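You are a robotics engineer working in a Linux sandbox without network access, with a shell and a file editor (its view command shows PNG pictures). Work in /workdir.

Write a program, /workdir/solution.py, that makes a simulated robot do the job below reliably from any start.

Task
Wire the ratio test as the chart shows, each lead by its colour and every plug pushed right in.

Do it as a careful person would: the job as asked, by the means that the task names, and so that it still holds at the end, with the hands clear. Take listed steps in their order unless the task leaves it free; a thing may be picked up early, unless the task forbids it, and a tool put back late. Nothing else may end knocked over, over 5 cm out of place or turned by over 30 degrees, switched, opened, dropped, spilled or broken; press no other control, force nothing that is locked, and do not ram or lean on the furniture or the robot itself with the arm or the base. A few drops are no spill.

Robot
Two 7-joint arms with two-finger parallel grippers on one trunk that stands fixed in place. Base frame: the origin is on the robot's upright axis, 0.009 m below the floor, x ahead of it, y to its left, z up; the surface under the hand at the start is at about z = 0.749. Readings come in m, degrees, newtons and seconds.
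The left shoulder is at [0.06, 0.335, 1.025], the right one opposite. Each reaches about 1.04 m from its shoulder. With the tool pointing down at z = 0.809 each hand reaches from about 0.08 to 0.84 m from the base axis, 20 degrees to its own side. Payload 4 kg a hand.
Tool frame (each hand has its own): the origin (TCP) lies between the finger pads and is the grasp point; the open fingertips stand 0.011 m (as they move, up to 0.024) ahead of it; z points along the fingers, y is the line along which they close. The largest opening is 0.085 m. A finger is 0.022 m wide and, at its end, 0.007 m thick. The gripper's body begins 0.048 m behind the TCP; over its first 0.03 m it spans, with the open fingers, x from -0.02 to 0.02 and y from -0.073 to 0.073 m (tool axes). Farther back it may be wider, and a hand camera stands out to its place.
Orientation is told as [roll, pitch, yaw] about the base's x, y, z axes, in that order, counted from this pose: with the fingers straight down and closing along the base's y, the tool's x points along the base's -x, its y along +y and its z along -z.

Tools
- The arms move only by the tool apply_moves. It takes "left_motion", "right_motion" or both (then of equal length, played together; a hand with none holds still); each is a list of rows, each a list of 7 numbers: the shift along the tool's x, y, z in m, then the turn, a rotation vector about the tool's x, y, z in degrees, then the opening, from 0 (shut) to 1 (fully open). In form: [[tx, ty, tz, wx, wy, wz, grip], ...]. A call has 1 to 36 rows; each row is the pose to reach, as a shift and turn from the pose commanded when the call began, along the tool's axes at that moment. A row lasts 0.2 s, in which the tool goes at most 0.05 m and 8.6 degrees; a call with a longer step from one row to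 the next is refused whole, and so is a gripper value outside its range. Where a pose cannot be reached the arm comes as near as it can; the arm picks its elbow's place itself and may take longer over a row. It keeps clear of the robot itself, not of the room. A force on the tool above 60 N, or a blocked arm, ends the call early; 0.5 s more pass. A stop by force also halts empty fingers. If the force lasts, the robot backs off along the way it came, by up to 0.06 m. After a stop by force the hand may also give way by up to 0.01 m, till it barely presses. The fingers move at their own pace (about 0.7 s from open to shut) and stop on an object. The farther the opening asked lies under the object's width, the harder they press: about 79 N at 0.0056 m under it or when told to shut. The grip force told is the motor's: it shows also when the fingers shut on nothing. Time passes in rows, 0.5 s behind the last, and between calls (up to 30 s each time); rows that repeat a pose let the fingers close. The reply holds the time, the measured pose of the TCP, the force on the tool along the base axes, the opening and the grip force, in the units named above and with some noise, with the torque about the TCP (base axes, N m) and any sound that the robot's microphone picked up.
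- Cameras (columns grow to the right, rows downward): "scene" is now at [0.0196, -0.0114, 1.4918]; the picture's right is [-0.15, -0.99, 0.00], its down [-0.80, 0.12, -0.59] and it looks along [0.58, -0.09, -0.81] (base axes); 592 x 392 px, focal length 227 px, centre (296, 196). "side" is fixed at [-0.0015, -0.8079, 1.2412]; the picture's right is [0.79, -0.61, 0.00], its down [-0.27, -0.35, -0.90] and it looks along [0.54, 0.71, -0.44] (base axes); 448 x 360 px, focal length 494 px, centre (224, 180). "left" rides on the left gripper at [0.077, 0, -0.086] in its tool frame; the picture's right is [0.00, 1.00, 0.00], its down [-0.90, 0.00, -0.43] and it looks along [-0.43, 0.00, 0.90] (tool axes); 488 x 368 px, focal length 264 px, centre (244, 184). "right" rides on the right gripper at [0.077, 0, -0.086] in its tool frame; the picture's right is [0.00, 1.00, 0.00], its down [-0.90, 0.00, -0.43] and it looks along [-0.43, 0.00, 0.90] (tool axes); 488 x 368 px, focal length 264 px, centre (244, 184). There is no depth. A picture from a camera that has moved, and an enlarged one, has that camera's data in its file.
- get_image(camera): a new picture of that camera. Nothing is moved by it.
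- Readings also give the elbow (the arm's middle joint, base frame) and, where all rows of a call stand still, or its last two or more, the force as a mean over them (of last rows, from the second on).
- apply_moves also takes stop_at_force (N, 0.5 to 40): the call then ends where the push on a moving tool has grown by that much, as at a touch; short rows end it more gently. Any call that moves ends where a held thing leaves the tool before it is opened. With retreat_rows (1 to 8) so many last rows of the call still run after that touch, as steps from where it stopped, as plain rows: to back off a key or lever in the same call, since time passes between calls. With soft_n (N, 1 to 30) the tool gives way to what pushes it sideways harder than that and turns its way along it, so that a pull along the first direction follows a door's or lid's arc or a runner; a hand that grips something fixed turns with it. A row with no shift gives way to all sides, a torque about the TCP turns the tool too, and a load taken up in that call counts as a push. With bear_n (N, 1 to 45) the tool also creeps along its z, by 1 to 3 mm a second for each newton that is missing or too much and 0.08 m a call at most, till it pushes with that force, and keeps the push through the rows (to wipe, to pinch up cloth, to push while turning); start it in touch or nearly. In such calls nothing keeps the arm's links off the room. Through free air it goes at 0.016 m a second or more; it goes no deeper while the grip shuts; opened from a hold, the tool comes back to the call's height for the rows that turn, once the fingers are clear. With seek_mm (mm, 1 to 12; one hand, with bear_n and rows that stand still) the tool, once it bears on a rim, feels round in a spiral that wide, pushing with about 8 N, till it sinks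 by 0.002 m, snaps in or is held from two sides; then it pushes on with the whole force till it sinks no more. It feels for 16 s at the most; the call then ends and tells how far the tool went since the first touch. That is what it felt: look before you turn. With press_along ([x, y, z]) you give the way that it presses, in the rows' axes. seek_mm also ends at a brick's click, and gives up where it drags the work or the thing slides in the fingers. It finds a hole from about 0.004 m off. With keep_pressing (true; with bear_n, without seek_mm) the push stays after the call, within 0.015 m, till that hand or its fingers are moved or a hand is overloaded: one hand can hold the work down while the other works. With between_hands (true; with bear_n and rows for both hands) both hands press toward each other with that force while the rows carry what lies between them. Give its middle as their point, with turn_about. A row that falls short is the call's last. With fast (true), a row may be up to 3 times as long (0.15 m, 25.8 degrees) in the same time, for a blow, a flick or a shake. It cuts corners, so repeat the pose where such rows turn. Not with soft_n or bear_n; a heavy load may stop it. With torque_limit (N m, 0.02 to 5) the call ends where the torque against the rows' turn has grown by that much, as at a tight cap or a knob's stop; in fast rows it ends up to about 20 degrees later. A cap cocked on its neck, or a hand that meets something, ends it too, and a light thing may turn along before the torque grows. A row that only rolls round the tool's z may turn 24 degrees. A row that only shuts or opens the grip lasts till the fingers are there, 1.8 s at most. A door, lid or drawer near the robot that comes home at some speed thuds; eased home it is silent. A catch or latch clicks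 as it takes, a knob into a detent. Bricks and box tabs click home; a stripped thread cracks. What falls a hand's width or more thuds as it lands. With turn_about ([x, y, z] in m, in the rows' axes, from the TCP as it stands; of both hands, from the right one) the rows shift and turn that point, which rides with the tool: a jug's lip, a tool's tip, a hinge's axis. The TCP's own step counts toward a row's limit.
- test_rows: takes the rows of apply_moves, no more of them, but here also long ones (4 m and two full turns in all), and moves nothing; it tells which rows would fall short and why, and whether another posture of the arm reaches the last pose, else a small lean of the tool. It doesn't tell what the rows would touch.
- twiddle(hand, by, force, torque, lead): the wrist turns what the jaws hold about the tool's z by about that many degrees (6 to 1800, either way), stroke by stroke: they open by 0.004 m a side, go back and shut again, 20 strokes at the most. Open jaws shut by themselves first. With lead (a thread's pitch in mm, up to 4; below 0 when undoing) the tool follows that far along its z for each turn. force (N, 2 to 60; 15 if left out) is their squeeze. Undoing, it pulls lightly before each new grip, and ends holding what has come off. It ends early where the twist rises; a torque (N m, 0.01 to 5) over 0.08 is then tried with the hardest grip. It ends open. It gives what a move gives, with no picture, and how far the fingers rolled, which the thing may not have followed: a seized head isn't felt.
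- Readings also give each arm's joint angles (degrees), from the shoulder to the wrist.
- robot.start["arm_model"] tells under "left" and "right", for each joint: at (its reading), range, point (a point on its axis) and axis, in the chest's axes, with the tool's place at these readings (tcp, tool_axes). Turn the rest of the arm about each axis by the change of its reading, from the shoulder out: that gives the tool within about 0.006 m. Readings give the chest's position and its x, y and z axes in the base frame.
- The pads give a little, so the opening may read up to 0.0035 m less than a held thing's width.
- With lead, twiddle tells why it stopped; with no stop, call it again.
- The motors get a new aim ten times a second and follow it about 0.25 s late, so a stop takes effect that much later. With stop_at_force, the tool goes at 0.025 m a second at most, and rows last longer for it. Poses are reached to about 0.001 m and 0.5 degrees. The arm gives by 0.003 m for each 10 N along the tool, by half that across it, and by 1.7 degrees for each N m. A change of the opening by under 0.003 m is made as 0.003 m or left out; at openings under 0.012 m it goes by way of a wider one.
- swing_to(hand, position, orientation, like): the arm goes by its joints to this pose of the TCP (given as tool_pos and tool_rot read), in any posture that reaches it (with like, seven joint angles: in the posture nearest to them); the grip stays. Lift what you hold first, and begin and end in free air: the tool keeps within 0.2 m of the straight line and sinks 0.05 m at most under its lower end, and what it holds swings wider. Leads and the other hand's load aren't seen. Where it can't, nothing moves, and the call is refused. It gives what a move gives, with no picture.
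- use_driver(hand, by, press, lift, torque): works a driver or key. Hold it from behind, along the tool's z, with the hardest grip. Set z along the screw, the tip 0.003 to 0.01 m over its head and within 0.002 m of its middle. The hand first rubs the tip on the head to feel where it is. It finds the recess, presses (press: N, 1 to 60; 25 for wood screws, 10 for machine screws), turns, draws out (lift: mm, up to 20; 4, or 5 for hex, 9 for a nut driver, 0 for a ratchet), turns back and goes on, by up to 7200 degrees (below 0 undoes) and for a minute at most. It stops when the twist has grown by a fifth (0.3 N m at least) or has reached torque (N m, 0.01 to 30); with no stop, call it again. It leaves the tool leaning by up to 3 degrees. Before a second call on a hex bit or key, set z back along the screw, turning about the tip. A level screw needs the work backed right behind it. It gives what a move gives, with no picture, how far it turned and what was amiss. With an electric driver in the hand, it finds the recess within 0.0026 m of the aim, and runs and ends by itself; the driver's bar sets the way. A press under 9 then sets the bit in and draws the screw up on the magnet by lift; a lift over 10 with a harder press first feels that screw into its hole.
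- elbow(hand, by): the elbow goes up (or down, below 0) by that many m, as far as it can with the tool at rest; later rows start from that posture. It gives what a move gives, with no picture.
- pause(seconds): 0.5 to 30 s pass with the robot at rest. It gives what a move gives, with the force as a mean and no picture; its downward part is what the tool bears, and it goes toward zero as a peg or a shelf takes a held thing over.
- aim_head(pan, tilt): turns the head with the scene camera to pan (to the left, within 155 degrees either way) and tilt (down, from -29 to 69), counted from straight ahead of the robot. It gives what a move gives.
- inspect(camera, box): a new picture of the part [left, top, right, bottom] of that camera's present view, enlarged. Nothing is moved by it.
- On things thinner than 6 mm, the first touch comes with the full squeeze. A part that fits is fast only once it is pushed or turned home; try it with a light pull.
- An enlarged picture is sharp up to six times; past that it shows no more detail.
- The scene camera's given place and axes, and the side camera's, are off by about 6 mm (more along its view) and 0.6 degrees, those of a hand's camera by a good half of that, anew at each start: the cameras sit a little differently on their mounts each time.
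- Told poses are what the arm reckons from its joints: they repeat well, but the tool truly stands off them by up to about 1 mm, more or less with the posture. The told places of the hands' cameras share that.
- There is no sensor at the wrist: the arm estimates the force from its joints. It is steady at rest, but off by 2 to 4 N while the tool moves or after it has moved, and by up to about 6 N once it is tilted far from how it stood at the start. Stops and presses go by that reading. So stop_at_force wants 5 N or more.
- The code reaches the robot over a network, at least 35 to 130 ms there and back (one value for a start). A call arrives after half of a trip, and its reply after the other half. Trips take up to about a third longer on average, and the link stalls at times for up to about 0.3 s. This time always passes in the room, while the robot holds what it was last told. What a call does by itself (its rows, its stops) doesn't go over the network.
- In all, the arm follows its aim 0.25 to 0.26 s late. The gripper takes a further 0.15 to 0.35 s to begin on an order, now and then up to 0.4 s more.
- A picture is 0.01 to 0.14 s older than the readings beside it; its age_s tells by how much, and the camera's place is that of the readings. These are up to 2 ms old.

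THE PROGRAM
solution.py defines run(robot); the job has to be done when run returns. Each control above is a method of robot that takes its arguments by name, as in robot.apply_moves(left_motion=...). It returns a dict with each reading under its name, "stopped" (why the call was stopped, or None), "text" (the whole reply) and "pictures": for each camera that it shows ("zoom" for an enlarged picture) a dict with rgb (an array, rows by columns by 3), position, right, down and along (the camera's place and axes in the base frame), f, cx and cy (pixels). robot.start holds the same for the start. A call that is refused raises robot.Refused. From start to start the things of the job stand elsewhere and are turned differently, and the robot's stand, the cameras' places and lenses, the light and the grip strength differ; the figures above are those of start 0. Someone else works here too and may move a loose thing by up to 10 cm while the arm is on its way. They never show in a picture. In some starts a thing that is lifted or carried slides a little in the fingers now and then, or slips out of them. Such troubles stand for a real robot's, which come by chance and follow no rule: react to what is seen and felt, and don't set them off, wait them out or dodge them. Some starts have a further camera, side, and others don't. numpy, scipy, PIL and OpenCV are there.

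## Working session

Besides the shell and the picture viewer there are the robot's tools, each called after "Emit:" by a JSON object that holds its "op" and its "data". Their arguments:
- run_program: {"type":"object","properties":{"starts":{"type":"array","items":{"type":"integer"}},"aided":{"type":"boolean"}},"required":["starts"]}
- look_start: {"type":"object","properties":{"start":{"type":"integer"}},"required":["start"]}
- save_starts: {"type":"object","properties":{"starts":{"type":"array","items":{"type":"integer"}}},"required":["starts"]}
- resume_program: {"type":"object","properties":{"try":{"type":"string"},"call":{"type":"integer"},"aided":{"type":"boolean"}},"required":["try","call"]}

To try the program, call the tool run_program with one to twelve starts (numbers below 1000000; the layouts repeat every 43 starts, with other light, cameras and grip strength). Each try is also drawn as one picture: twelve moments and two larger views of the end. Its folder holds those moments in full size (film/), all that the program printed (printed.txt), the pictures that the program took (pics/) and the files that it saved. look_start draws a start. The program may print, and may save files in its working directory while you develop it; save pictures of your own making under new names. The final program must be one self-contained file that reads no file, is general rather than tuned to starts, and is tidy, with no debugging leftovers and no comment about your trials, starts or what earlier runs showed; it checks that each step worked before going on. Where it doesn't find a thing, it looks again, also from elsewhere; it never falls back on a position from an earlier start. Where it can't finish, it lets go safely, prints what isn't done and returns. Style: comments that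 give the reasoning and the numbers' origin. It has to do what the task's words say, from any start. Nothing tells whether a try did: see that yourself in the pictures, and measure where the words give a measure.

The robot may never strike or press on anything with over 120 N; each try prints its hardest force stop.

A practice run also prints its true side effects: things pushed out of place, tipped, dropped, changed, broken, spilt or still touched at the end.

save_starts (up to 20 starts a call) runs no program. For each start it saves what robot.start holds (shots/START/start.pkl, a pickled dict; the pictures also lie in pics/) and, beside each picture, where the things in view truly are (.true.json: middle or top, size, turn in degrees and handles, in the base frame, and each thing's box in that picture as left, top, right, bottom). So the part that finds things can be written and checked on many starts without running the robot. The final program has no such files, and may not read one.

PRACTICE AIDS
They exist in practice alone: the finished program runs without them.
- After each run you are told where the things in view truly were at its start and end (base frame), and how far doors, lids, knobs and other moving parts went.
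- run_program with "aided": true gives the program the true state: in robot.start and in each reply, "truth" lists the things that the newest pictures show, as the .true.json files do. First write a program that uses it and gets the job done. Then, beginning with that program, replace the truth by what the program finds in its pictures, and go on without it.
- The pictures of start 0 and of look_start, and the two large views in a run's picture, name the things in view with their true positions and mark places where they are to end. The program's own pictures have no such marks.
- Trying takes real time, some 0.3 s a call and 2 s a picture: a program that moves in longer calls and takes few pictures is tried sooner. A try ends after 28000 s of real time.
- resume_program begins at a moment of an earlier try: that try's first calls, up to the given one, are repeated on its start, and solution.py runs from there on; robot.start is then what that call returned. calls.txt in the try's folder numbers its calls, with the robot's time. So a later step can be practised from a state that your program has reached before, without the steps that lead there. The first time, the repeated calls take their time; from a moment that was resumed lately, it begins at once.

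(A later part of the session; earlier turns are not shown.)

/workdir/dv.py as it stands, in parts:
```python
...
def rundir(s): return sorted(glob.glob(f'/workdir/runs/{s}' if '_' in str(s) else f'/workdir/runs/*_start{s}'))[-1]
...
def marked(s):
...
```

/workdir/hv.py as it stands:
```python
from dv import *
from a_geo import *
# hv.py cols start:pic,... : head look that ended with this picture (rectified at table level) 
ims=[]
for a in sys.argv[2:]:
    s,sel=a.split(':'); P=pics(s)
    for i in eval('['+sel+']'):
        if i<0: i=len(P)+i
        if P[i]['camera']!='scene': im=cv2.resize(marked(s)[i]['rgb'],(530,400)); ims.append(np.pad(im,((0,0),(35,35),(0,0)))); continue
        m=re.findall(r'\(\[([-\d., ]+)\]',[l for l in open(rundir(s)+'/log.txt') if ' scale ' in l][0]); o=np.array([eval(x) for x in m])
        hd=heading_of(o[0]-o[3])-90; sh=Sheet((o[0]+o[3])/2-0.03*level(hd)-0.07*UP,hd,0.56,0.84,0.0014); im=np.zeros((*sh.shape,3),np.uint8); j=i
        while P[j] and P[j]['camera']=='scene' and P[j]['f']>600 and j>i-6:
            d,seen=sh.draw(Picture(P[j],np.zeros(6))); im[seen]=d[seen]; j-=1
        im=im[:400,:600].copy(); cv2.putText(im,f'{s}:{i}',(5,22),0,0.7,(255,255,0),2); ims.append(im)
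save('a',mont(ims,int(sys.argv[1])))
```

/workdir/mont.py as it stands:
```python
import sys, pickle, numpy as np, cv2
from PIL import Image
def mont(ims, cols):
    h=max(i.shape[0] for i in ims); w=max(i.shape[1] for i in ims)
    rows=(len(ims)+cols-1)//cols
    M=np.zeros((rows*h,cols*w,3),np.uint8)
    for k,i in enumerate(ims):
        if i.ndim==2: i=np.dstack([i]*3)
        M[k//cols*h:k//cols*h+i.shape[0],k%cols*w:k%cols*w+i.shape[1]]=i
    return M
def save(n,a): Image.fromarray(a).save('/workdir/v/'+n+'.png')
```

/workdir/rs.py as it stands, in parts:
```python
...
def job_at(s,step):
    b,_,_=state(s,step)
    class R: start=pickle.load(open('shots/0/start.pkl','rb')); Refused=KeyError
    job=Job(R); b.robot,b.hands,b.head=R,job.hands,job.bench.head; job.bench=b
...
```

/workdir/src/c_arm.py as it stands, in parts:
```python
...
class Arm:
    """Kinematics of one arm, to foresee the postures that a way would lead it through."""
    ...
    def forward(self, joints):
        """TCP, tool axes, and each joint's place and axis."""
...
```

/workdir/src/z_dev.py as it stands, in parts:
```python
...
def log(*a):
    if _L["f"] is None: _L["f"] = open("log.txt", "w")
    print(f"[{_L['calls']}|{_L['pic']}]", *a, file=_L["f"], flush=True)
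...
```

```bash
cd /workdir; python3 sm.py 12 12:7:12 13 14 16 17 19 18:0:18 | cut -c1-230; grep follow runs/020_start16/log.txt | tail -8
```

```text
== 020_start12 9
== 020_start12 9
7 463|76 red 2 r 0.0 [0.54 -0.28] [133 -15 0.] 22 n[1 -1] 0 0.77 t0.2/119 h[1,2,-3] @-1.9 h[-1,1,-3] sunk 10.8 home 16.5!
8 512|83 red 0 l -22.0 [0.47 0.12] [317 -15 0.] 28 n[0 -0] 0 0.76 t0.2/112 h[-1,3,-4] @0.3 h[-1,3,-4] sunk 8.5 home 16.0!
== 020_start13 12
1 133|32 white 6 r -13.5 [0.53 -0.27] [89 0 -20.] -18 n[-1 1] 6 0.72 t-1.7/124 lay [-0.06 0. 0. ]
10 555|93 black None Rl -14.9 [0.59 -0.12] [251 0 30.] False rake -0.4 rake -1.2
== 020_start14 12
0 83|25 white 5 l 2.0 [0.46 -0.11] [65 -15 -4.] 9 n[1 -1] 0 0.72 t-0.2/112 refused refused the left hand didn't get where it should refused lay [-0.02 -0.02 30. ]
2 185|39 white 5 l -14.7 [0.42 0.2] [286 0 12.] 9 n[-0 1] 2 0.68 t-1.7/116 lay [-0.08 -0.01 0. ]
4 254|51 yellow 4 l 1.0 [0.37 0.27] [275 -15 0.] 17 n[0 -1] 1 0.71 t-0.3/119 refused refused refused the left hand didn't get where it should lay [ 0. -0.08 0. ]
6 346|63 blue 7 l 5.2 [0.33 0.29] [238 0 0.] -11 n[-1 -0] 0 0.66 t-0.3/119 lay [ 0.06 -0.05 0. ]
7 370|68 blue 7 l 5.9 [0.39 0.25] [200 0 0.] -11 n[-1 -1] 0 0.75 t-0.5/116 lay [-0.02 -0.07 0. ]
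8 397|73 red 0 Hl 8.0 [0.4 0.36] [283 -15 0.] 53 n[0 -1] 1 0.82 t-0.2/116 hoist [0.34 0.52] refused refused refused refused refused refused refused refused refused refused h[0,2,-3] @0.5 h[0,3,-3] sunk 6.3 home 18.9! refused
9 457|80 red 2 l -22.0 [0.3 0.56] [292 -15 0.] 33 n[0 -1] 0 0.8 t-0.6/112 refused refused refused h[-1,2,-2] the left hand didn't get where it should refused lay [0.03 0. 0. ]
10 502|86 yellow 8 l -20.6 [0.43 0.19] [204 -15 0.] -23 n[-8 -4] 1 0.76 t-0.5/116 h[0,2,0] -ring-pin @-7.3 h[-7,2,7] -ring-pin sweep 0 h[-7,2,7] -ring-pin the pin didn't find the panel lay [-0.04 -0.04 0. ]
11 562|94 red 2 l -20.0 [0.33 0.56] [290 -15 0.] 33 n[0 -1] -2 0.84 t-0.5/112 refused refused refused refused h[1,2,0] @1.3 h[2,2,0] sunk 9.2 home 16.1! refused !!withdraw the left hand didn' refused !!withdraw the left hand didn'
== 020_start16 4
3 244|46 blue 9 r -22.0 [0.45 -0.18] [18 -15 0.] -33 n[-0 0] 3 0.73 t0.2/111 h[2,1,3] @-0.9 h[2,1,3] sunk 4.7 home 11.7? home 9.2? stopped in row 11 (right hand): the arm was blocked; the commanded pose is now the measured one lay
== 020_start17 13
1 141|32 white None Rr -15.0 [0.59 -0.19] [-90 0 30.] False rake -0.4 rake -0.6
2 165|36 white None Rl -11.6 [0.56 -0.11] [-83 0 30.] False rake -0.6 rake -0.5
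3 191|40 white None l -8.9 [0.48 -0.18] [274 0 0.] False n[1 2] -3 1.0 t1.6/024 lay [-0.01 0.09 0. ]
== 020_start19 12
1 124|32 white None Rl -11.6 [0.49 -0.11] [-83 0 30.] False rake 9.2 rake 2.4
2 150|36 white None Rl -8.6 [0.49 -0.07] [-83 0 30.] False rake 2.2 rake 2.0
== 020_start18 50
0 76|25 blue 7 l 1.0 [0.37 0.18] [272 -15 0.] -31 n[1 -1] 0 0.79 t-1.9/12 h[-1,1,-2] @0.7 h[-1,1,-2] sunk 11.4 home 15.5!
1 127|32 blue 9 r -22.0 [0.38 -0.21] [321 -15 0.] 26 n[2 -2] 1 0.71 t-1.8/112 h[-1,1,-2] @1.5 h[1,2,-2] sunk 10.7 home 15.9!
2 172|39 yellow 4 l 2.0 [0.41 0.21] [277 -15 0.] -11 n[0 -1] -2 0.71 t-2.0/12 h[-2,1,-3] @0.4 h[-2,2,-4] sunk 8.2 home 16.0!
3 220|46 yellow 8 r -13.8 [0.46 -0.21] [88 0 -4.] 34 n[1 -0] 2 0.7 t1.5/112 lay [-0.03 -0.05 0. ]
4 244|51 yellow 8 r -20.0 [0.44 -0.26] [84 -15 0.] 34 n[0 1] 4 0.75 t-1.9/116 h[0,1,0] @1.0 h[1,1,1] sunk 10.1 home 16.3!
5 291|58 white 6 r 0.0 [0.49 -0.35] [98 -15 0.] -23 n[1 1] 1 0.77 t-2.0/12 refused refused refused the right hand didn't get where it should refused refused refused lay [-0.03 -0.02 0. ]
6 331|63 red 2 r 1.0 [0.41 -0.36] [91 -15 0.] 21 n[1 1] 1 0.77 t-1.9/12 h[0,1,-3] @-0.3 h[-1,0,-4] sunk 1.2 sunk -0.2 sunk 8.9 home 15.5!
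7 393|70 red 0 l -22.0 [0.42 0.04] [296 -15 0.] 25 n[1 -1] 0 0.75 t-1.9/116 refused refused refused the left hand didn't get where it should refused refused lay [-0.02 0. 0. ]
8 436|75 red 0 l -13.2 [0.41 0.05] [326 -15 8.] 25 n[1 -0] -1 0.77 t-1.9/112 refused refused refused the left hand didn't get where it should refused refused refused lay [-0.04 0. 0. ]
9 479|80 red 0 l -18.0 [0.37 0.05] [359 -15 0.] 25 n[2 0] -1 0.79 t-2.0/112 refused refused refused the left hand didn't get where it should refused lay [-0.03 0. 0. ]
10 522|85 red 0 l -16.0 [0.34 0.04] [28 -15 0.] 25 n[1 1] 0 0.71 t-2.0/116 refused refused refused the left hand didn't get where it should refused lay [ 0.02 -0.02 0. ]
11 565|90 red 0 l -14.0 [0.35 0.03] [29 -15 0.] 25 n[1 1] 0 0.73 t-1.9/116 refused row 7 steps farther than a row can; nothing moved lay [-0.02 0.02 0. ]
12 603|95 red 0 l -7.0 [0.34 0.04] [31 -15 0.] 25 n[1 1] -1 0.78 t-2.1/116 refused refused the left hand didn't get where it should lay [ 0.02 -0.02 0. ]
13 644|100 red 0 l -5.0 [0.35 0.03] [31 -15 0.] 25 n[1 1] -1 0.7 t-1.8/116 refused row 7 steps farther than a row can; nothing moved lay [-0.02 0.02 0. ]
14 682|105 black 1 l 1.0 [0.33 -0.22] [157 -15 0.] 17 n[-1 -1] 0 0.73 t-1.8/12 h[-2,1,-3] @0.7 h[-1,1,-4] sunk 8.8 home 16.1!
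15 733|112 red 0 l 2.0 [0.34 0.04] [31 -15 0.] 25 n[1 1] 0 0.74 t-2.0/116 refused refused the left hand didn't get where it should lay [-0.02 0.02 0. ]
16 774|117 red 0 l -6.0 [0.32 0.06] [32 -15 0.] 25 n[1 1] 0 0.77 t-1.7/116 refused refused the left hand didn't get where it should lay [-0.02 0.02 0. ]
17 815|122 red 0 l -4.0 [0.31 0.07] [33 -15 0.] 25 n[1 1] 0 0.78 t-2.0/12 refused refused the left hand didn't get where it should lay [ 0. -0.02 0. ]
[311|53]    follow (0, 1) 0.94 0.94 [0. 0. 0.] 0.0
[311|53]    follow (2, 3, 4, 5) 0.95 0.95 [0. 0. 0.] 0.0
[311|53]    follow (6, 7) 0.88 0.88 [0. 0. 0.] 0.0
[311|53]    follow (8, 9) 0.02 0.35 [-94.8  52.8   0. ] -14.5
[317|59]    follow (0, 1) 0.94 0.94 [0. 0. 0.] 0.0
[317|59]    follow (2, 3, 4, 5) 0.95 0.95 [0. 0. 0.] 0.0
[317|59]    follow (6, 7) 0.9 0.9 [0. 0. 0.] 0.0
[317|59]    follow (8, 9) 0.02 0.35 [-95.1  51.9   0. ] -14.0
```

```bash
cd /workdir && python3 hv.py 2 12:-1 16:-1 18:-1 2>&1 | tail -1
```

```text
(no output)
```

View /workdir/v/a.png

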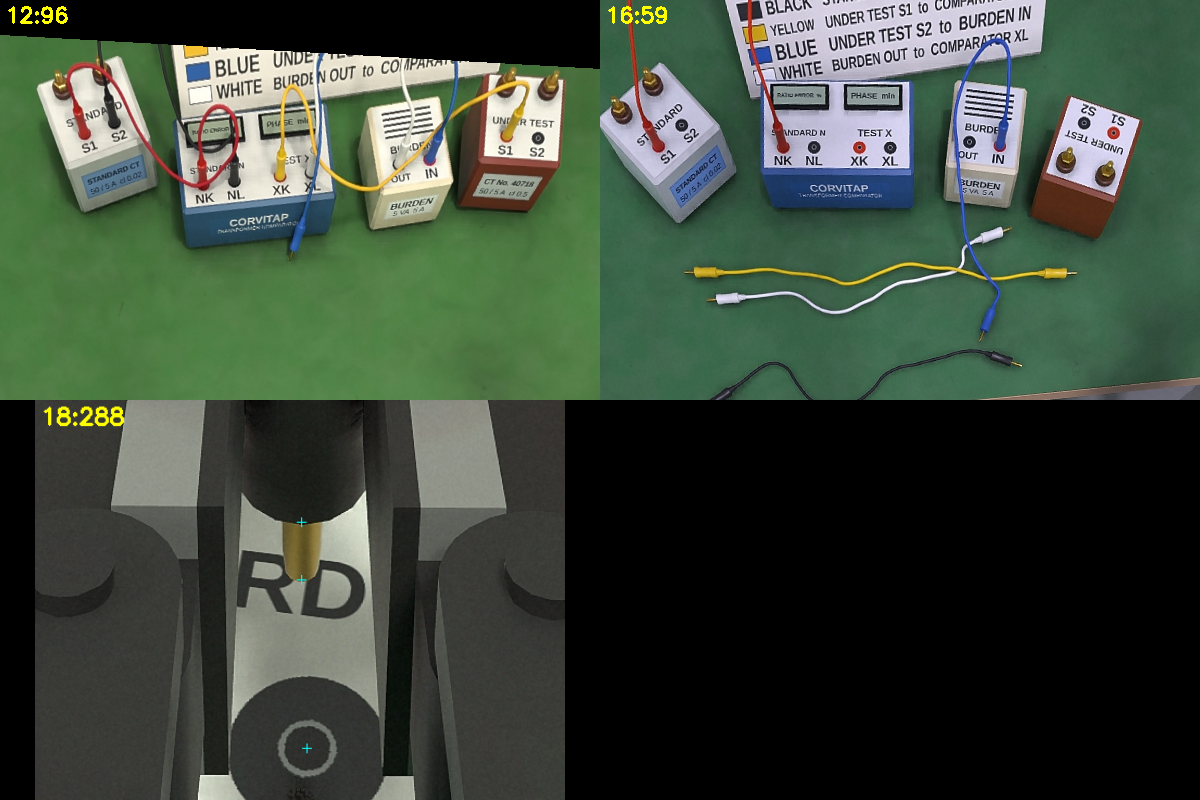

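```bash
cd /workdir && n=$(grep -n "sunk 4.7" runs/020_start16/log.txt | tail -1 | cut -d: -f1); sed -n "$((n-1)),$((n+36))p" runs/020_start16/log.txt | sed 's/  */ /g; s/\[ /[/g; s/\] \([0-9.]*\) \[[-0-9 ]*\]/] \1/' | cut -c1-150; python3 sm.py 16:0:3 12:0:7 | cut -c1-170; python3 hv.py 2 12:25,32,39 16:49
```

```text
[271|49] mv r 11 [0.607 -0.322 0.844 -33.071 72.001 -0.185] err [0.2 0.5 8.5 0.6 -0.1 0.1] F [-2.1 -0.1 -0.5] 0.0111 stopped in row 8 (right hand): th
[271|49] sunk 4.7
[272|49] mv r 2 [0.607 -0.321 0.847 -32.49 71.9 -0.062] err [-0.2 -0.4 5.6 -0.1 0.5 0.2] F [-4.7 0.3 9. ] 0.0111 365.5
[273|49] mv r 2 [0.606 -0.321 0.841 -32.361 71.4 -0.245] err [0.4 -0.9 6.9 -0.5 0.8 0.5] F [-3.7 -1.2 9.7] 0.0111 366.4
[274|49] mv r 2 [0.606 -0.32 0.835 -32.009 71.098 -0.582] err [0.6 -1.3 12.2 -0.4 1.4 0.4] F [-3.7 -0.6 18.5] 0.0111 367.4
[275|49] mv r 2 [0.605 -0.32 0.829 -32.126 70.497 -0.464] err [1.4 -1.7 17.4 -0.4 1.9 0.4] F [-5.6 -0.7 28.1] 0.0111 368.4
[276|49] mv r 2 [0.604 -0.32 0.823 -32.121 69.997 -0.496] err [2.1 -2.2 23.1 -0.9 2.3 0.8] F [-6. -0.9 39.3] 0.0111 369.3
[277|49] mv r 2 [0.604 -0.319 0.817 -31.569 69.595 -0.832] err [3. -2.5 29.1 -0.8 2.9 0.9] F [-6.8 -0.5 46.2] 0.0111 370.3
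[278|49] mv r 5 [0.607 -0.322 0.846 -32.414 72.5 0.09 ] err [0.1 -0.1 -0.1 -0.2 0.1 0. ] F [-0.1 -0.9 -0.5] 0.0111 371.9
[278|49] home 11.7 False
[279|49] mv r 4 [0.607 -0.322 0.846 -32.618 72.6 0.12 ] err [-0.1 0. 0. 0. 0. 0. ] F [-0.4 -0.8 -0.8] 0.0195 373.6
[280|49] mv r 2 [0.612 -0.325 0.846 -32.826 75. 0. ] err [0.3 0.5 0.1 0.1 -0.2 -0.1] F [-3.2 0.3 -0.7] 0.0195 374.6
[281|49] mv r 4 [0.612 -0.324 0.846 -32.686 74.8 -0.105] err [0. -0.9 0.2 0. 0. 0. ] F [-3. 0.1 -0.1] 0.0111 376.6
[282|49] mv r 2 [0.612 -0.325 0.841 -32.686 74.8 -0.105] err [0.2 -0.6 6. -0.1 0.2 0.1] F [-5. -0.4 12.5] 0.0111 377.6
[283|49] mv r 2 [0.611 -0.324 0.835 -32.575 74.601 -0.184] err [0.8 -1. 12. -0.2 0.6 0.3] F [-4.7 0.2 21.8] 0.0111 378.5
[284|49] mv r 2 [0.611 -0.324 0.829 -32.448 74.201 -0.391] err [1.4 -1.6 18. -0.7 1.1 0.6] F [-6.9 -0.3 30.2] 0.0111 379.5
[285|49] mv r 2 [0.609 -0.323 0.823 -32.011 73.7 -0.673] err [2.5 -2. 24. -0.6 1.7 0.8] F [-6.7 -0.8 40.9] 0.0111 380.5
[286|49] mv r 2 [0.608 -0.323 0.817 -32.075 73.099 -0.955] err [3.4 -2.4 30. -0.7 2.5 1.2] F [-7.8 -0.5 47. ] 0.0111 381.4
[287|49] mv r 5 [0.612 -0.325 0.847 -32.731 75.602 0.249] err [0.1 -0.2 0. -0.3 0. 0.1] F [-0.8 -0.3 -1.1] 0.0111 383.0
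[287|49] home 9.2 False
[288|49] mv r 11 [0.612 -0.325 0.887 -33.05 75.605 0.398] err [-11.1 3.7 -39.1 -0.5 -6.3 -0.3] F [-7. 0.9 -9.9] 0.0111 stopped in row 11 (right hand):
[288|49] NOTE stopped in row 11 (right hand): the arm was blocked; the commanded pose is now the measured one
[289|49] swing r [0.6 -0.32 0.92 -51.67 53.84 24.67] [41 34 18 124 -78 -40 -5] off 3.0 F [-1.4 -0.1 -1.5] 0.0111 387.9
[290|49] swing r [0.55 -0.32 0.91 -65.11 12.02 31.73] [23 16 28 127 -66 10 -5] off 2.0 F [-1.5 0.2 -0.4] 0.0111 391.2
[291|49] swing r [0.49 -0.31 0.91 -38.91 13.02 20.31] [19 13 27 125 -36 27 -4] off 1.0 F [-1.8 0.8 1.8] 0.0111 393.5
[292|49] swing r [0.48 -0.27 0.91 -22.42 18.28 16.57] [21 10 20 127 -28 22 -3] off 1.0 F [-1.3 1.3 -1.2] 0.0111 394.7
[293|49] swing r [0.46 -0.22 0.91 -8.9 15.18 12.66] [21 12 14 122 -20 29 -3] off 1.0 F [-0.9 -0.7 0.3] 0.0111 395.8
[294|49] swing r [0.45 -0.18 0.91 3.89 7.08 8.83] [22 16 7 112 -14 43 -2] off 1.0 F [-1.5 0.8 -1.9] 0.0111 397.3
[295|49] swing r [0.45 -0.18 0.85 12.55 -4.61 3.09] [21 30 3 102 -6 53 -1] off 1.0 F [-0.2 0. -0.7] 0.0111 398.6
[296|49] swing r [0.45 -0.18 0.8 21.47 -14.9 0.1 ] [21 42 -1 93 1 60 -1] off 0.0 F [0.8 0.9 0. ] 0.0111 399.9
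[296|49] NOTE lay [-0.02 0.03 0. ]
[297|49] mv r 1 [0.448 -0.176 0.798 21.474 -14.9 0.097] err [0.1 0. 0.5 0. 0. 0. ] F [0.8 0.9 0. ] 0.0111 400.9
[298|49] mv r 6 [0.434 -0.146 0.779 21.3 -14.9 0. ] err [0.8 0.3 -0.5 -0.3 -0. 0.1] F [0.5 2.1 -1.4] 0.0111 403.6
[299|49] mv r 8 [0.435 -0.146 0.749 20.974 -14.9 0.097] err [0. -0.4 6.5 0. 0. 0. ] F [0.2 2.2 0.5] 0.0111 stopped in row 8 (right hand): the force on
[300|49] mv r 4 [0.435 -0.146 0.755 20.974 -14.9 0.097] err [0.1 0.1 0.3 0. 0. 0. ] F [1. 2.4 0.5] 0.0243 407.6
[301|49] mv r 3 [0.435 -0.146 0.816 20.974 -14.9 0.097] err [-0.9 -0.4 0.5 0. 0.1 0. ] F [0.3 1.3 -2.3] 0.0243 408.7
[302|49] swing r [0.43 -0.15 0.91 20.84 -8.64 5.64] [18 28 -5 93 -4 68 0] off 1.0 F [0.3 1.8 -1.9] 0.0243 410.0
[303|49] swing r [0.43 -0.15 1.01 22.61 0.71 9.3 ] [12 16 -9 92 -7 72 4] off 2.0 F [0. 2.1 -0.2] 0.0243 411.4
== 020_start16 4
0 80|25 red 2 r 1.0 [0.46 -0.31] [124 -15 0.] 19 n[1 0] 0 0.77 t0.1/117 h[0,2,-3] @0.6 h[0,3,-2] sunk 4.5 home 15.9!
1 137|32 red 0 r -21.8 [0.45 0.09] [13 -15 0.] 38 n[2 0] -1 0.79 t0.3/111 h[-3,3,-3] @0.6 h[-3,3,-3] sunk 4.4 home 15.7!
2 189|39 blue 7 l 1.0 [0.42 0.21] [268 -15 0.] -28 n[1 -1] 0 0.71 t0.4/12 h[1,2,-3] @0.5 h[1,3,-3] sunk 4.4 home 16.2!
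== 020_start12 9
0 80|25 white 6 Hr 7.0 [0.59 -0.2] [115 -15 0.] 18 n[1 -1] 1 0.72 t-0.1/119 hoist [ 0.58 -0.35] h[0,2,-2] @-0.6 h[0,1,-2] sunk 11.2 home 16.0!
1 137|32 white 5 r -16.3 [0.61 -0.2] [88 0 -4.] 14 n[2 -1] 0 0.73 t-0.5/119 h[1,3,0] @-1.8 h[0,2,-3] sunk 1.8 sunk 0.4 sunk 10.5 home 16.2!
2 192|39 yellow 4 l 1.0 [0.49 0.29] [272 -15 0.] -2 n[-1 -2] -2 0.72 t-0.1/116 h[-1,3,-4] @2.3 h[1,4,-3] sunk 8.9 home 16.1!
3 242|46 yellow 8 r -22.0 [0.52 -0.12] [94 -15 0.] 4 n[1 -0] 1 0.77 t-0.1/112 h[1,2,-3] @1.7 h[3,3,-3] sunk 10.8 home 16.1!
4 292|53 blue 7 Hl 7.0 [0.47 0.19] [302 -15 0.] 26 n[1 -1] 0 0.74 t0.2/112 hoist [ 0.51 -0. ] h[0,2,-3] @2.5 h[3,4,-2] sunk 10.6 home 15.9!
5 350|60 black 3 Hr 8.0 [0.46 -0.12] [78 -15 0.] 14 n[2 -2] -1 0.74 t-0.1/116 hoist [0.48 0.24] h[1,2,-3] -ring @-1.0 h[0,1,-3] -ring sweep 0 h[0,1,-3] @-0.1 h[0,1,-3] su
6 419|69 black 1 l -22.0 [0.5 0.28] [273 -15 0.] 28 n[1 -2] 0 0.76 t-0.1/112 h[-1,2,-3] @0.7 h[0,3,-3] sunk 10.5 home 16.1!
```

View /workdir/v/a.png

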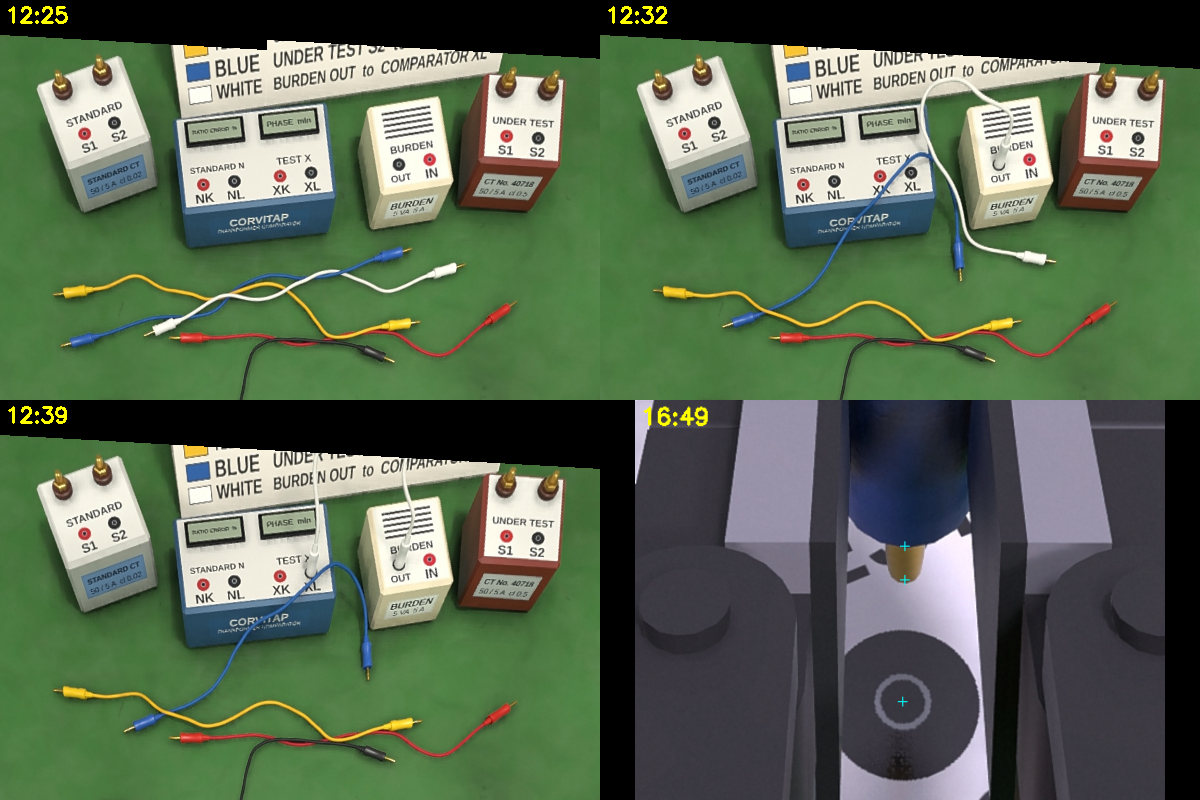

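```bash
cd /workdir && cat > fd.py <<'E'
import glob,re,sys,numpy as np
from dv import rundir
def presses(s):
    L=open(rundir(s)+'/log.txt').read().split('\n'); out=[]
    def st(l):
        g=re.findall(r'\[([^\[\]|]*)\]',l); aim,err,F=(np.array(x.split(),float) for x in g[:3]); return aim+err*[1e-3,1e-3,1e-3,1,1,1],F
    for i,l in enumerate(L):
        if ' held ' in l and '[' in l[12:]: h=re.findall(r'\[([^\[\]|]*)\]',l)[0].split()
        if ' plan ' in l: pl=' '.join(l.split()[2:5])
        if ' sunk ' in l and float(l.split()[-1])>2.5:
            d0=float(l.split()[-1]); p0,F0=st(L[i-1]); calm=st(next(x for x in L[i-2::-1] if ' mv ' in x))[1]; o=[]; j=i+1
            while ' mv ' in L[j]:
                p,F=st(L[j]); o.append((d0+1e3*(p0[2]-p[2]),F-calm,'snap' in L[j],p-p0)); j+=1
            out.append((pl,h,d0,o[:-1],p0,o[-1]))
    return out
if __name__=='__main__':
  for s in sys.argv[1:]:
    print('==',s)
    for pl,h,d0,o,p0,e in presses(s): print(pl[:3]+pl[-4:],'t'+h[2],d0,' '.join('%.1f:%d%s'%(d,F[2],'!'*sn) for d,F,sn,_ in o),'lat',o[-1][1][:2].round().astype(int),(o[-1][3][:2]*1e3).round(1))
E
python3 fd.py 16 017_start9 15
```

```text
== 16
red 2 r t-2.5 4.5 4.6:9 7.0:11 9.6:15 9.8:23 9.9:30 10.1:34 15.3:35! 15.4:41 lat [-4 -3] [0.7 0.1]
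red 0 r t-3. 4.4 4.8:6 6.9:8 9.8:12 9.9:18 10.2:22 10.1:27 13.4:29 lat [-5 -4] [0.6 0.4]
blu 7 l t-3.1 4.4 4.3:8 7.7:9 10.2:13 11.1:19 11.1:25 13.5:26 16.1:30! 16.1:37 lat [-6  4] [ 1.2 -0.7]
blu 9 r t3.2 4.7 4.6:9 9.3:9 10.0:18 10.8:28 11.1:39 11.1:46 lat [-5  2] [-0.2  0. ]
== 017_start9
red 2 r t-2.4 9.2 9.4:9 9.9:16 10.2:22 10.6:30 10.5:36 10.7:44 15.6:42! lat [-4 -2] [ 1.2 -0.3]
bla 3 r t-3.3 7.4 7.7:5 9.5:10 10.1:16 13.6:21 15.3:25! lat [-3 -2] [ 0.5 -0.3]
blu9 Hr t-2.7 5.0 5.7:8 9.1:11 9.5:21 9.9:30 10.1:41 10.2:50 lat [-4 -2] [-0.3  0.1]
blu 7 r t-0.2 6.8 7.9:4 10.4:11 12.2:17 15.8:22! lat [-3 -1] [ 0.6 -0.2]
whi 6 r t16.2 4.5 5.2:7 9.0:10 9.3:18 9.9:25 10.3:35 10.2:44 10.3:52 lat [-9 -4] [-0.8  0.1]
whi 5 r t-2.4 7.0 7.2:5 9.7:10 11.1:17 15.0:20! lat [-3 -2] [ 0.6 -0.3]
yel8 Hr t-4.4 4.9 6.2:10 8.5:16 8.6:25 9.0:33 10.8:41 15.9:41! lat [ 0 -1] [ 1.1 -0.6]
yel 4 r t-2.4 9.2 10.1:12 10.4:22 10.4:30 10.5:38 10.9:46 lat [-6 -2] [ 0.5 -0.1]
red 0 l t-5.1 5.4 8.7:6 10.8:12 11.8:18 15.5:23! lat [-4  2] [-0.3 -0.4]
bla 1 l t7.4 3.9 4.9:7 5.8:15 5.8:23 5.9:30 5.9:38 5.9:46 lat [-7  2] [0.  0.1]
bla 1 l t-7. 9.3 9.4:9 10.9:16 14.7:18! lat [-2  0] [-0.2 -0.1]
== 15
whi 5 l t-3. 5.0 6.3:7 9.3:11 10.8:17 15.1:19! 16.0:27 lat [-4  2] [1.3 0.3]
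whi 6 r t0.7 4.9 5.5:9 9.8:9 10.8:16 11.4:23 16.3:25! 16.5:30 lat [-3 -2] [1.1 0.4]
blu 7 l t-2.7 4.6 4.7:7 9.5:9 9.8:16 11.0:20 13.5:23 16.1:28! 18.6:31 22.2:34 lat [-4  2] [ 1.3 -0.4]
blu 9 r t-2.9 5.1 5.4:8 9.9:10 10.7:14 11.7:22 16.3:24! 18.6:29 lat [-1 -1] [1.  0.2]
bla 3 r t-3. 4.0 4.6:7 9.0:8 9.3:13 10.7:19 12.4:23 16.0:25! 17.6:29 lat [-2 -2] [2.4 0.3]
red 2 r t-2.1 5.0 5.2:7 9.4:9 10.0:14 11.4:19 11.6:25 15.8:27! 17.4:29 19.4:34 lat [-3 -3] [1.2 0.5]
red 0 l t-0.2 5.0 5.4:8 8.8:13 9.0:22 11.2:26 15.4:28! 18.0:34 lat [-1  0] [ 2.3 -0.9]
bla 1 l t-2.8 9.0 9.2:15 11.3:19 15.7:21! 16.9:30 lat [-4  0] [ 1.4 -0.7]
yel 4 l t5.7 4.9 5.3:9 6.8:16 6.9:24 8.2:28 16.2:27 16.3:36 16.4:47 lat [-8  2] [-1.2 -0.4]
yel 8 r t-3.2 4.8 4.7:8 9.1:10 10.2:17 11.8:22 15.5:25! 17.5:29 lat [-2 -1] [1.4 0. ]
```

```bash
cd /workdir && ls runs/020_start16/film | tr '\n' ' '; grep -B22 "sunk 4.7" runs/020_start16/log.txt | grep "pin\|held\|ring off\| at " | cut -c1-100; python3 - <<'E'
from dv import *
F=sorted(glob.glob(rundir(16)+'/film/*.png'))[-3:]
I=[cv2.imread(f)[...,::-1] for f in F]; print(I[0].shape)
P=marked(16)
save('a',mont([cv2.resize(i,(560,420)) for i in I[:2]]+[cv2.resize(P[47]['rgb'][60:240,124:364],(560,420)),cv2.resize(P[48]['rgb'],(560,420))],2))
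E
```

```text
00_0s.png 01_22s.png 02_48s.png 03_66s.png 04_93s.png 05_121s.png 06_150s.png 07_190s.png 08_239s.png 09_280s.png 10_347s.png 11_420s.png [264|48]    pin 0.86 250 152 248.1 165 135
[264|48]    held [2.3 1.4 3.1] -0.2 [ 0.2 -1.1]
[264|48]    ring off [0.3 0.1 0. ]
[266|48]    NOTE at -0.9
[269|49]    pin 0.86 249 155 248.0 165 134
[269|49]    held [1.5 0.6 3.2] -0.3 [ 0.1 -0.7 -0.1]
[269|49]    ring off [ 0.2 -0.   0. ]
(400, 640, 3)
```

View /workdir/v/a.png

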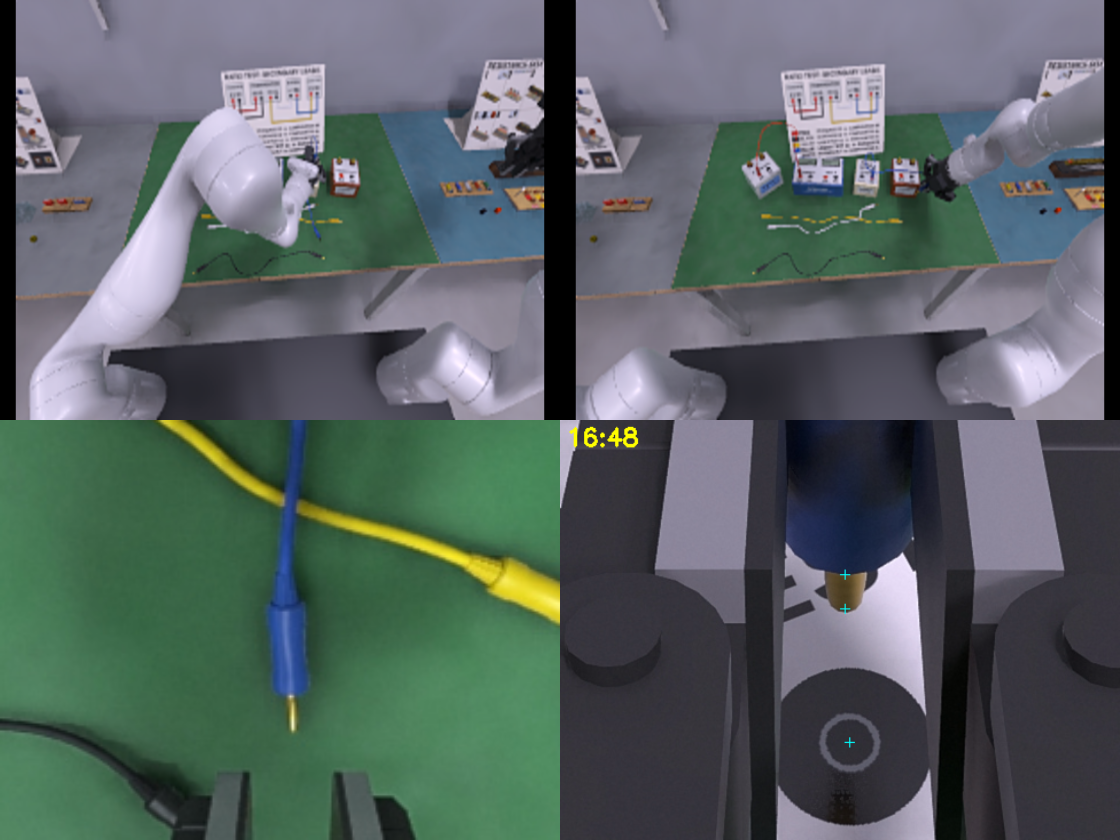

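```bash
cd /workdir && grep -h "  why" runs/020*/log.txt | sed 's/.*why //; s/\[.*//' | sort | uniq -c; cat > t13.py <<'E'
from t5 import *
import matplotlib; matplotlib.use('Agg'); import matplotlib.pyplot as plt
st=pickle.load(open('shots/0/start.pkl','rb')); arms={s[0]:Arm(st,s) for s in('left','right')}
A=[];R=[]
for f in glob.glob('runs/0[12]*/log.txt'):
    side='l'
    for l in open(f):
        m=re.search(r'(swing|mv) (\w) ',l)
        if m and int(f[5:8])>15:
            side=m[2]; g=re.findall(r'\[([^\[\]|]*)\]',l); j=np.radians(np.array(g[1 if m[1]=='swing' else 3].split(),float)); 
            if m[1]=='swing' and float(re.search(r'off (\S+)',l)[1])>6: continue
            A.append(arms[side].forward(j)[2]*[1,1 if side=='l' else -1,1])
        if '  why' in l:
            j=np.radians(np.array(re.findall(r'\[([^\[\]|]*)\]',l)[0].split(),float)); R.append((arms[side].forward(j)[2]*[1,1 if side=='l' else -1,1],'no way' in l))
A=np.array(A); k=np.array([r[1] for r in R]); R=np.array([r[0] for r in R])
fig,ax=plt.subplots(1,3,figsize=(14,5.5))
for a,(i,u,v) in zip(ax,((5,0,1),(5,0,2),(3,0,1))):
    a.plot(A[:,i,u],A[:,i,v],'.',c='0.6',ms=2); a.plot(R[k,i,u],R[k,i,v],'r.',ms=4); a.plot(R[~k,i,u],R[~k,i,v],'b.',ms=4); a.set_aspect(1); a.grid(); a.set_xlim(-0.15,0.45)
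plt.tight_layout(); plt.savefig('v/a.png',dpi=75)
E
python3 t13.py
```

```text
     99 it found no way there; nothing moved Traceback (most recent call last):
  File "/workdir/t13.py", line 2, in <module>
    import matplotlib; matplotlib.use('Agg'); import matplotlib.pyplot as plt
    ^^^^^^^^^^^^^^^^^
ModuleNotFoundError: No module named 'matplotlib'
```

View /workdir/v/a.png

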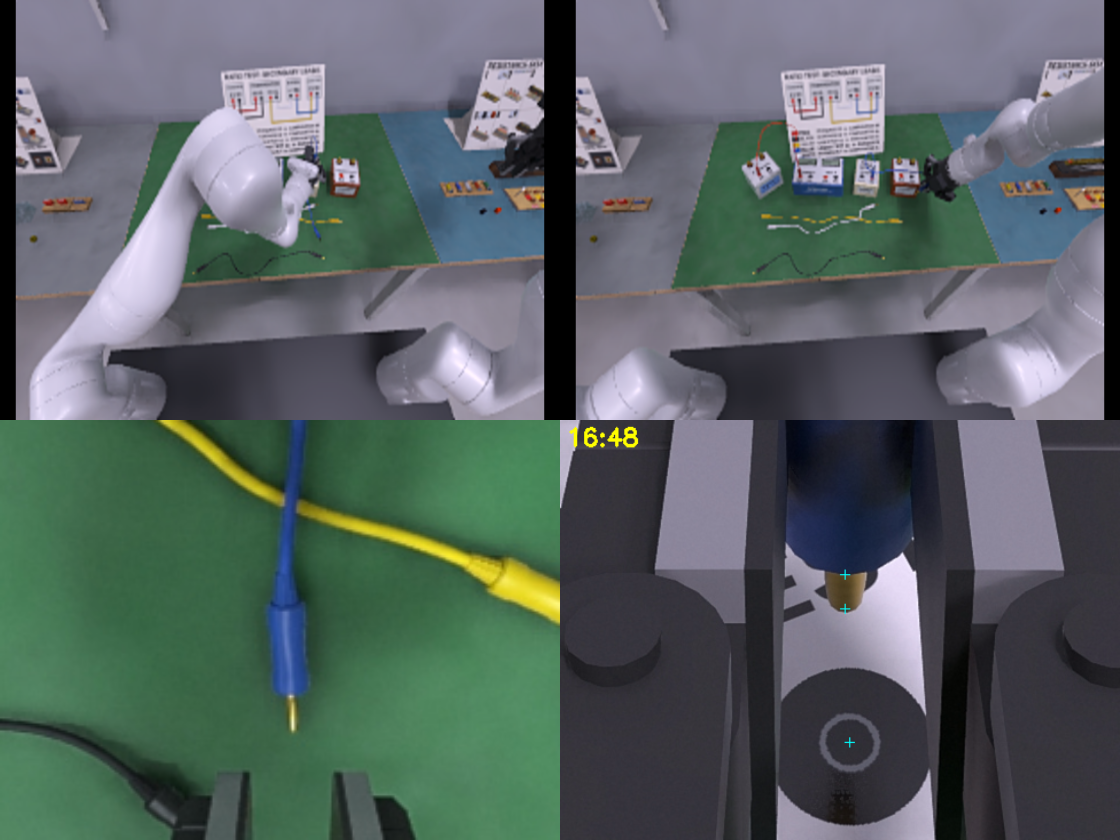

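```bash
cd /workdir && python3 - <<'E'
s=open('t13.py').read().replace("import matplotlib; matplotlib.use('Agg'); import matplotlib.pyplot as plt\n","")
s=s[:s.index('fig,ax')]+'''ims=[]
for i,u,v,v0 in ((5,0,1,0.75),(5,0,2,1.7),(3,0,1,0.8)):
    im=np.full((500,330,3),255,np.uint8); px=lambda a,b:(int((a+0.15)*550),int((v0-b)*550))
    for g in np.arange(-1,2,0.1):
        cv2.line(im,px(g,-2),px(g,2),(220,220,220)); cv2.line(im,px(-1,g),px(1,g),(220,220,220)); cv2.putText(im,'%.1f'%g,px(-0.15,g),0,0.35,(0,0,0)); cv2.putText(im,'%.1f'%g,(px(g,0)[0],495),0,0.35,(0,0,0))
    for p in A: cv2.circle(im,px(p[i,u],p[i,v]),1,(120,120,120),-1)
    for p in R: cv2.circle(im,px(p[i,u],p[i,v]),2,(255,0,0),-1)
    ims.append(im)
save('a',mont(ims,3))
'''
open('t13.py','w').write(s)
E
python3 t13.py; grep -h "  why" runs/020*/log.txt | sed 's/.*moved//' | awk 'NR%6==0'
```

```text
 [ 73.  38.   6. 131. -96. -59.   4.] [0.43 0.13 0.9 ]
 [  50.   24.   13.  129. -129.  -80.   14.] [0.34 0.41 1.02]
 [-65. -42. -61. 126.  -9.  50. -39.] [0.34 0.33 1.03]
 [  62.   28.   -6.  132. -120.  -62.   12.] [0.36 0.21 0.91]
 [ 103.   51.   39.  127.   45.   51. -139.] [0.36 0.19 0.9 ]
 [-45.  40. -13. 125.  95. -53.  -5.] [0.53 0.33 0.91]
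 [102.  83. 109. 119. -54.  64.   7.] [ 0.43 -0.18  0.91]
 [  57.   23.    1.  124. -128.  -53.   -3.] [0.39 0.18 0.91]
 [  52.   21.   -3.  125. -127.  -52.  -14.] [0.39 0.19 0.91]
 [ 63.  50.   7. 133. -82. -70.  -3.] [0.5  0.19 0.9 ]
 [  56.   23.   -2.  125. -124.  -55.  -20.] [0.39 0.18 0.91]
 [  59.   22.    8.  126. -122.  -44.   21.] [ 0.42 -0.18  0.91]
 [  56.   22.   -3.  128. -121.  -53.  -21.] [0.39 0.18 0.91]
 [101.  96. 115. 126. -73.  61. -32.] [ 0.46 -0.17  0.91]
 [102.  91. 110. 123. -68.  56. -32.] [ 0.47 -0.17  0.91]
 [ 66.  52.  10. 128. -61. -68.  -4.] [ 0.53 -0.06  0.89]
```

View /workdir/v/a.png

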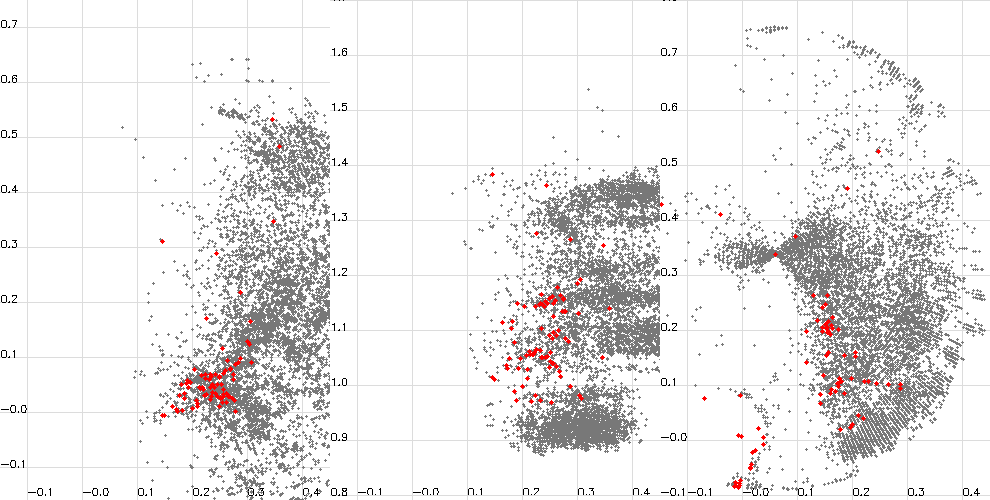

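```bash
cd /workdir && show(){ awk -F'[][|]' "\$2>=$2 && \$2<=$3" runs/$1/log.txt | grep -v "NOTE refused" | sed 's/  */ /g; s/\[ /[/g; s/F \[[^]]*\]//; s/it found no way there; nothing moved//' | cut -c1-150; }; show 020_start18 403 415; echo; show 020_start14 630 642
```

```text
[403|71] mv l 11 [0.425 0.037 0.728 295.749 -14.9 0.193] err [-0.1 -0.3 14.4 0. 0.1 0. ]  0.016 [40 52 -5 85 11 58 14] stopped in row 9 (left hand): t
[403|71] touch -1.9
[404|71] mv l 4 [0.425 0.037 0.74 295.749 -14.8 0.193] err [-1.6 -0.8 2. -0. 0. -0.2]  0.0116 [40 52 -5 85 11 58 14] 602.1
[404|71] touch -1.9 0.0116
[405|71] mv l 3 [0.423 0.036 0.787 295.7 -14.8 0. ] err [1.4 0.8 -2.5 0. -0.1 0.2]  0.0116 [39 48 -6 84 10 63 15] 603.4
[406|71] swing l [0.42 0.04 0.84 310.84 -1.6 -1.4 ] [38 34 0 96 -1 51 12] off 1.0  0.0116 604.8
[407|71] swing l [0.42 0.04 0.9 326.31 13.8 -6.9 ] [38 20 5 111 -14 36 9] off 1.0  0.0116 606.4
[408|71] swing l [0.41 0.09 0.9 345.86 17.07 -13.31] [37 14 11 124 -26 25 7] off 3.0  0.0116 607.8
[409|71] swing l [0.41 0.14 0.9 370.25 5.2 -19.63] [33 13 21 124 -37 36 4] off 2.0  0.0116 609.2
[409|71] why  [55. 21. -0. 127. -125. -50. 2.] [0.39 0.19 0.91]
[410|71] mv l 11 [0.404 0.193 0.897 433.075 30.52 -25.122] err [0.2 -0.6 0. 0. 0.1 -0.5]  0.0116 [105 36 70 128 10 29 -130] 614.1
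[410|71] why  [64. 37. 5. 125. -108. -61. -1.] [0.45 0.19 0.91]
[411|71] mv l 6 [0.459 0.197 0.897 407.892 58.522 -18.149] err [-0.4 -0.4 -0.6 -0.3 -0.3 0.3]  0.0116 [94 46 48 126 54 35 -162] 617.4
[411|71] why  [63. 50. 7. 133. -82. -70. -3.] [0.5 0.19 0.9 ]
[412|71] mv l 5 [0.513 0.202 0.896 384.88 75. -0. ] err [-12.8 -0.6 0.2 5.2 -3.9 -4.3]  0.0116 [98 62 57 131 82 23 -176] 619.2
[412|71] NOTE the left hand didn't get where it should
[413|71] swing l [0.5 0.2 0.9 390.97 71.93 -2.94] [97 61 55 130 77 26 -170] off 0.0  0.0116 620.3
[413|71] why  [97. 56. 44. 126. 58. 42. -145.] [0.44 0.19 0.9 ]
[414|71] mv l 2 [0.452 0.197 0.897 394.168 72.112 9.848] err [-0.4 0.4 0.2 -0.1 -0.2 0.2]  0.0116 [93 54 38 126 62 47 -149] 621.9
[414|71] why  [97. 47. 37. 127. 53. 49. -120.] [0.39 0.18 0.91]
[415|71] mv l 4 [0.404 0.193 0.897 384.501 62.237 29.782] err [0.2 -0.6 0. 0.1 0.2 -0.2]  0.0116 [93 45 30 127 57 53 -125] 623.5
```

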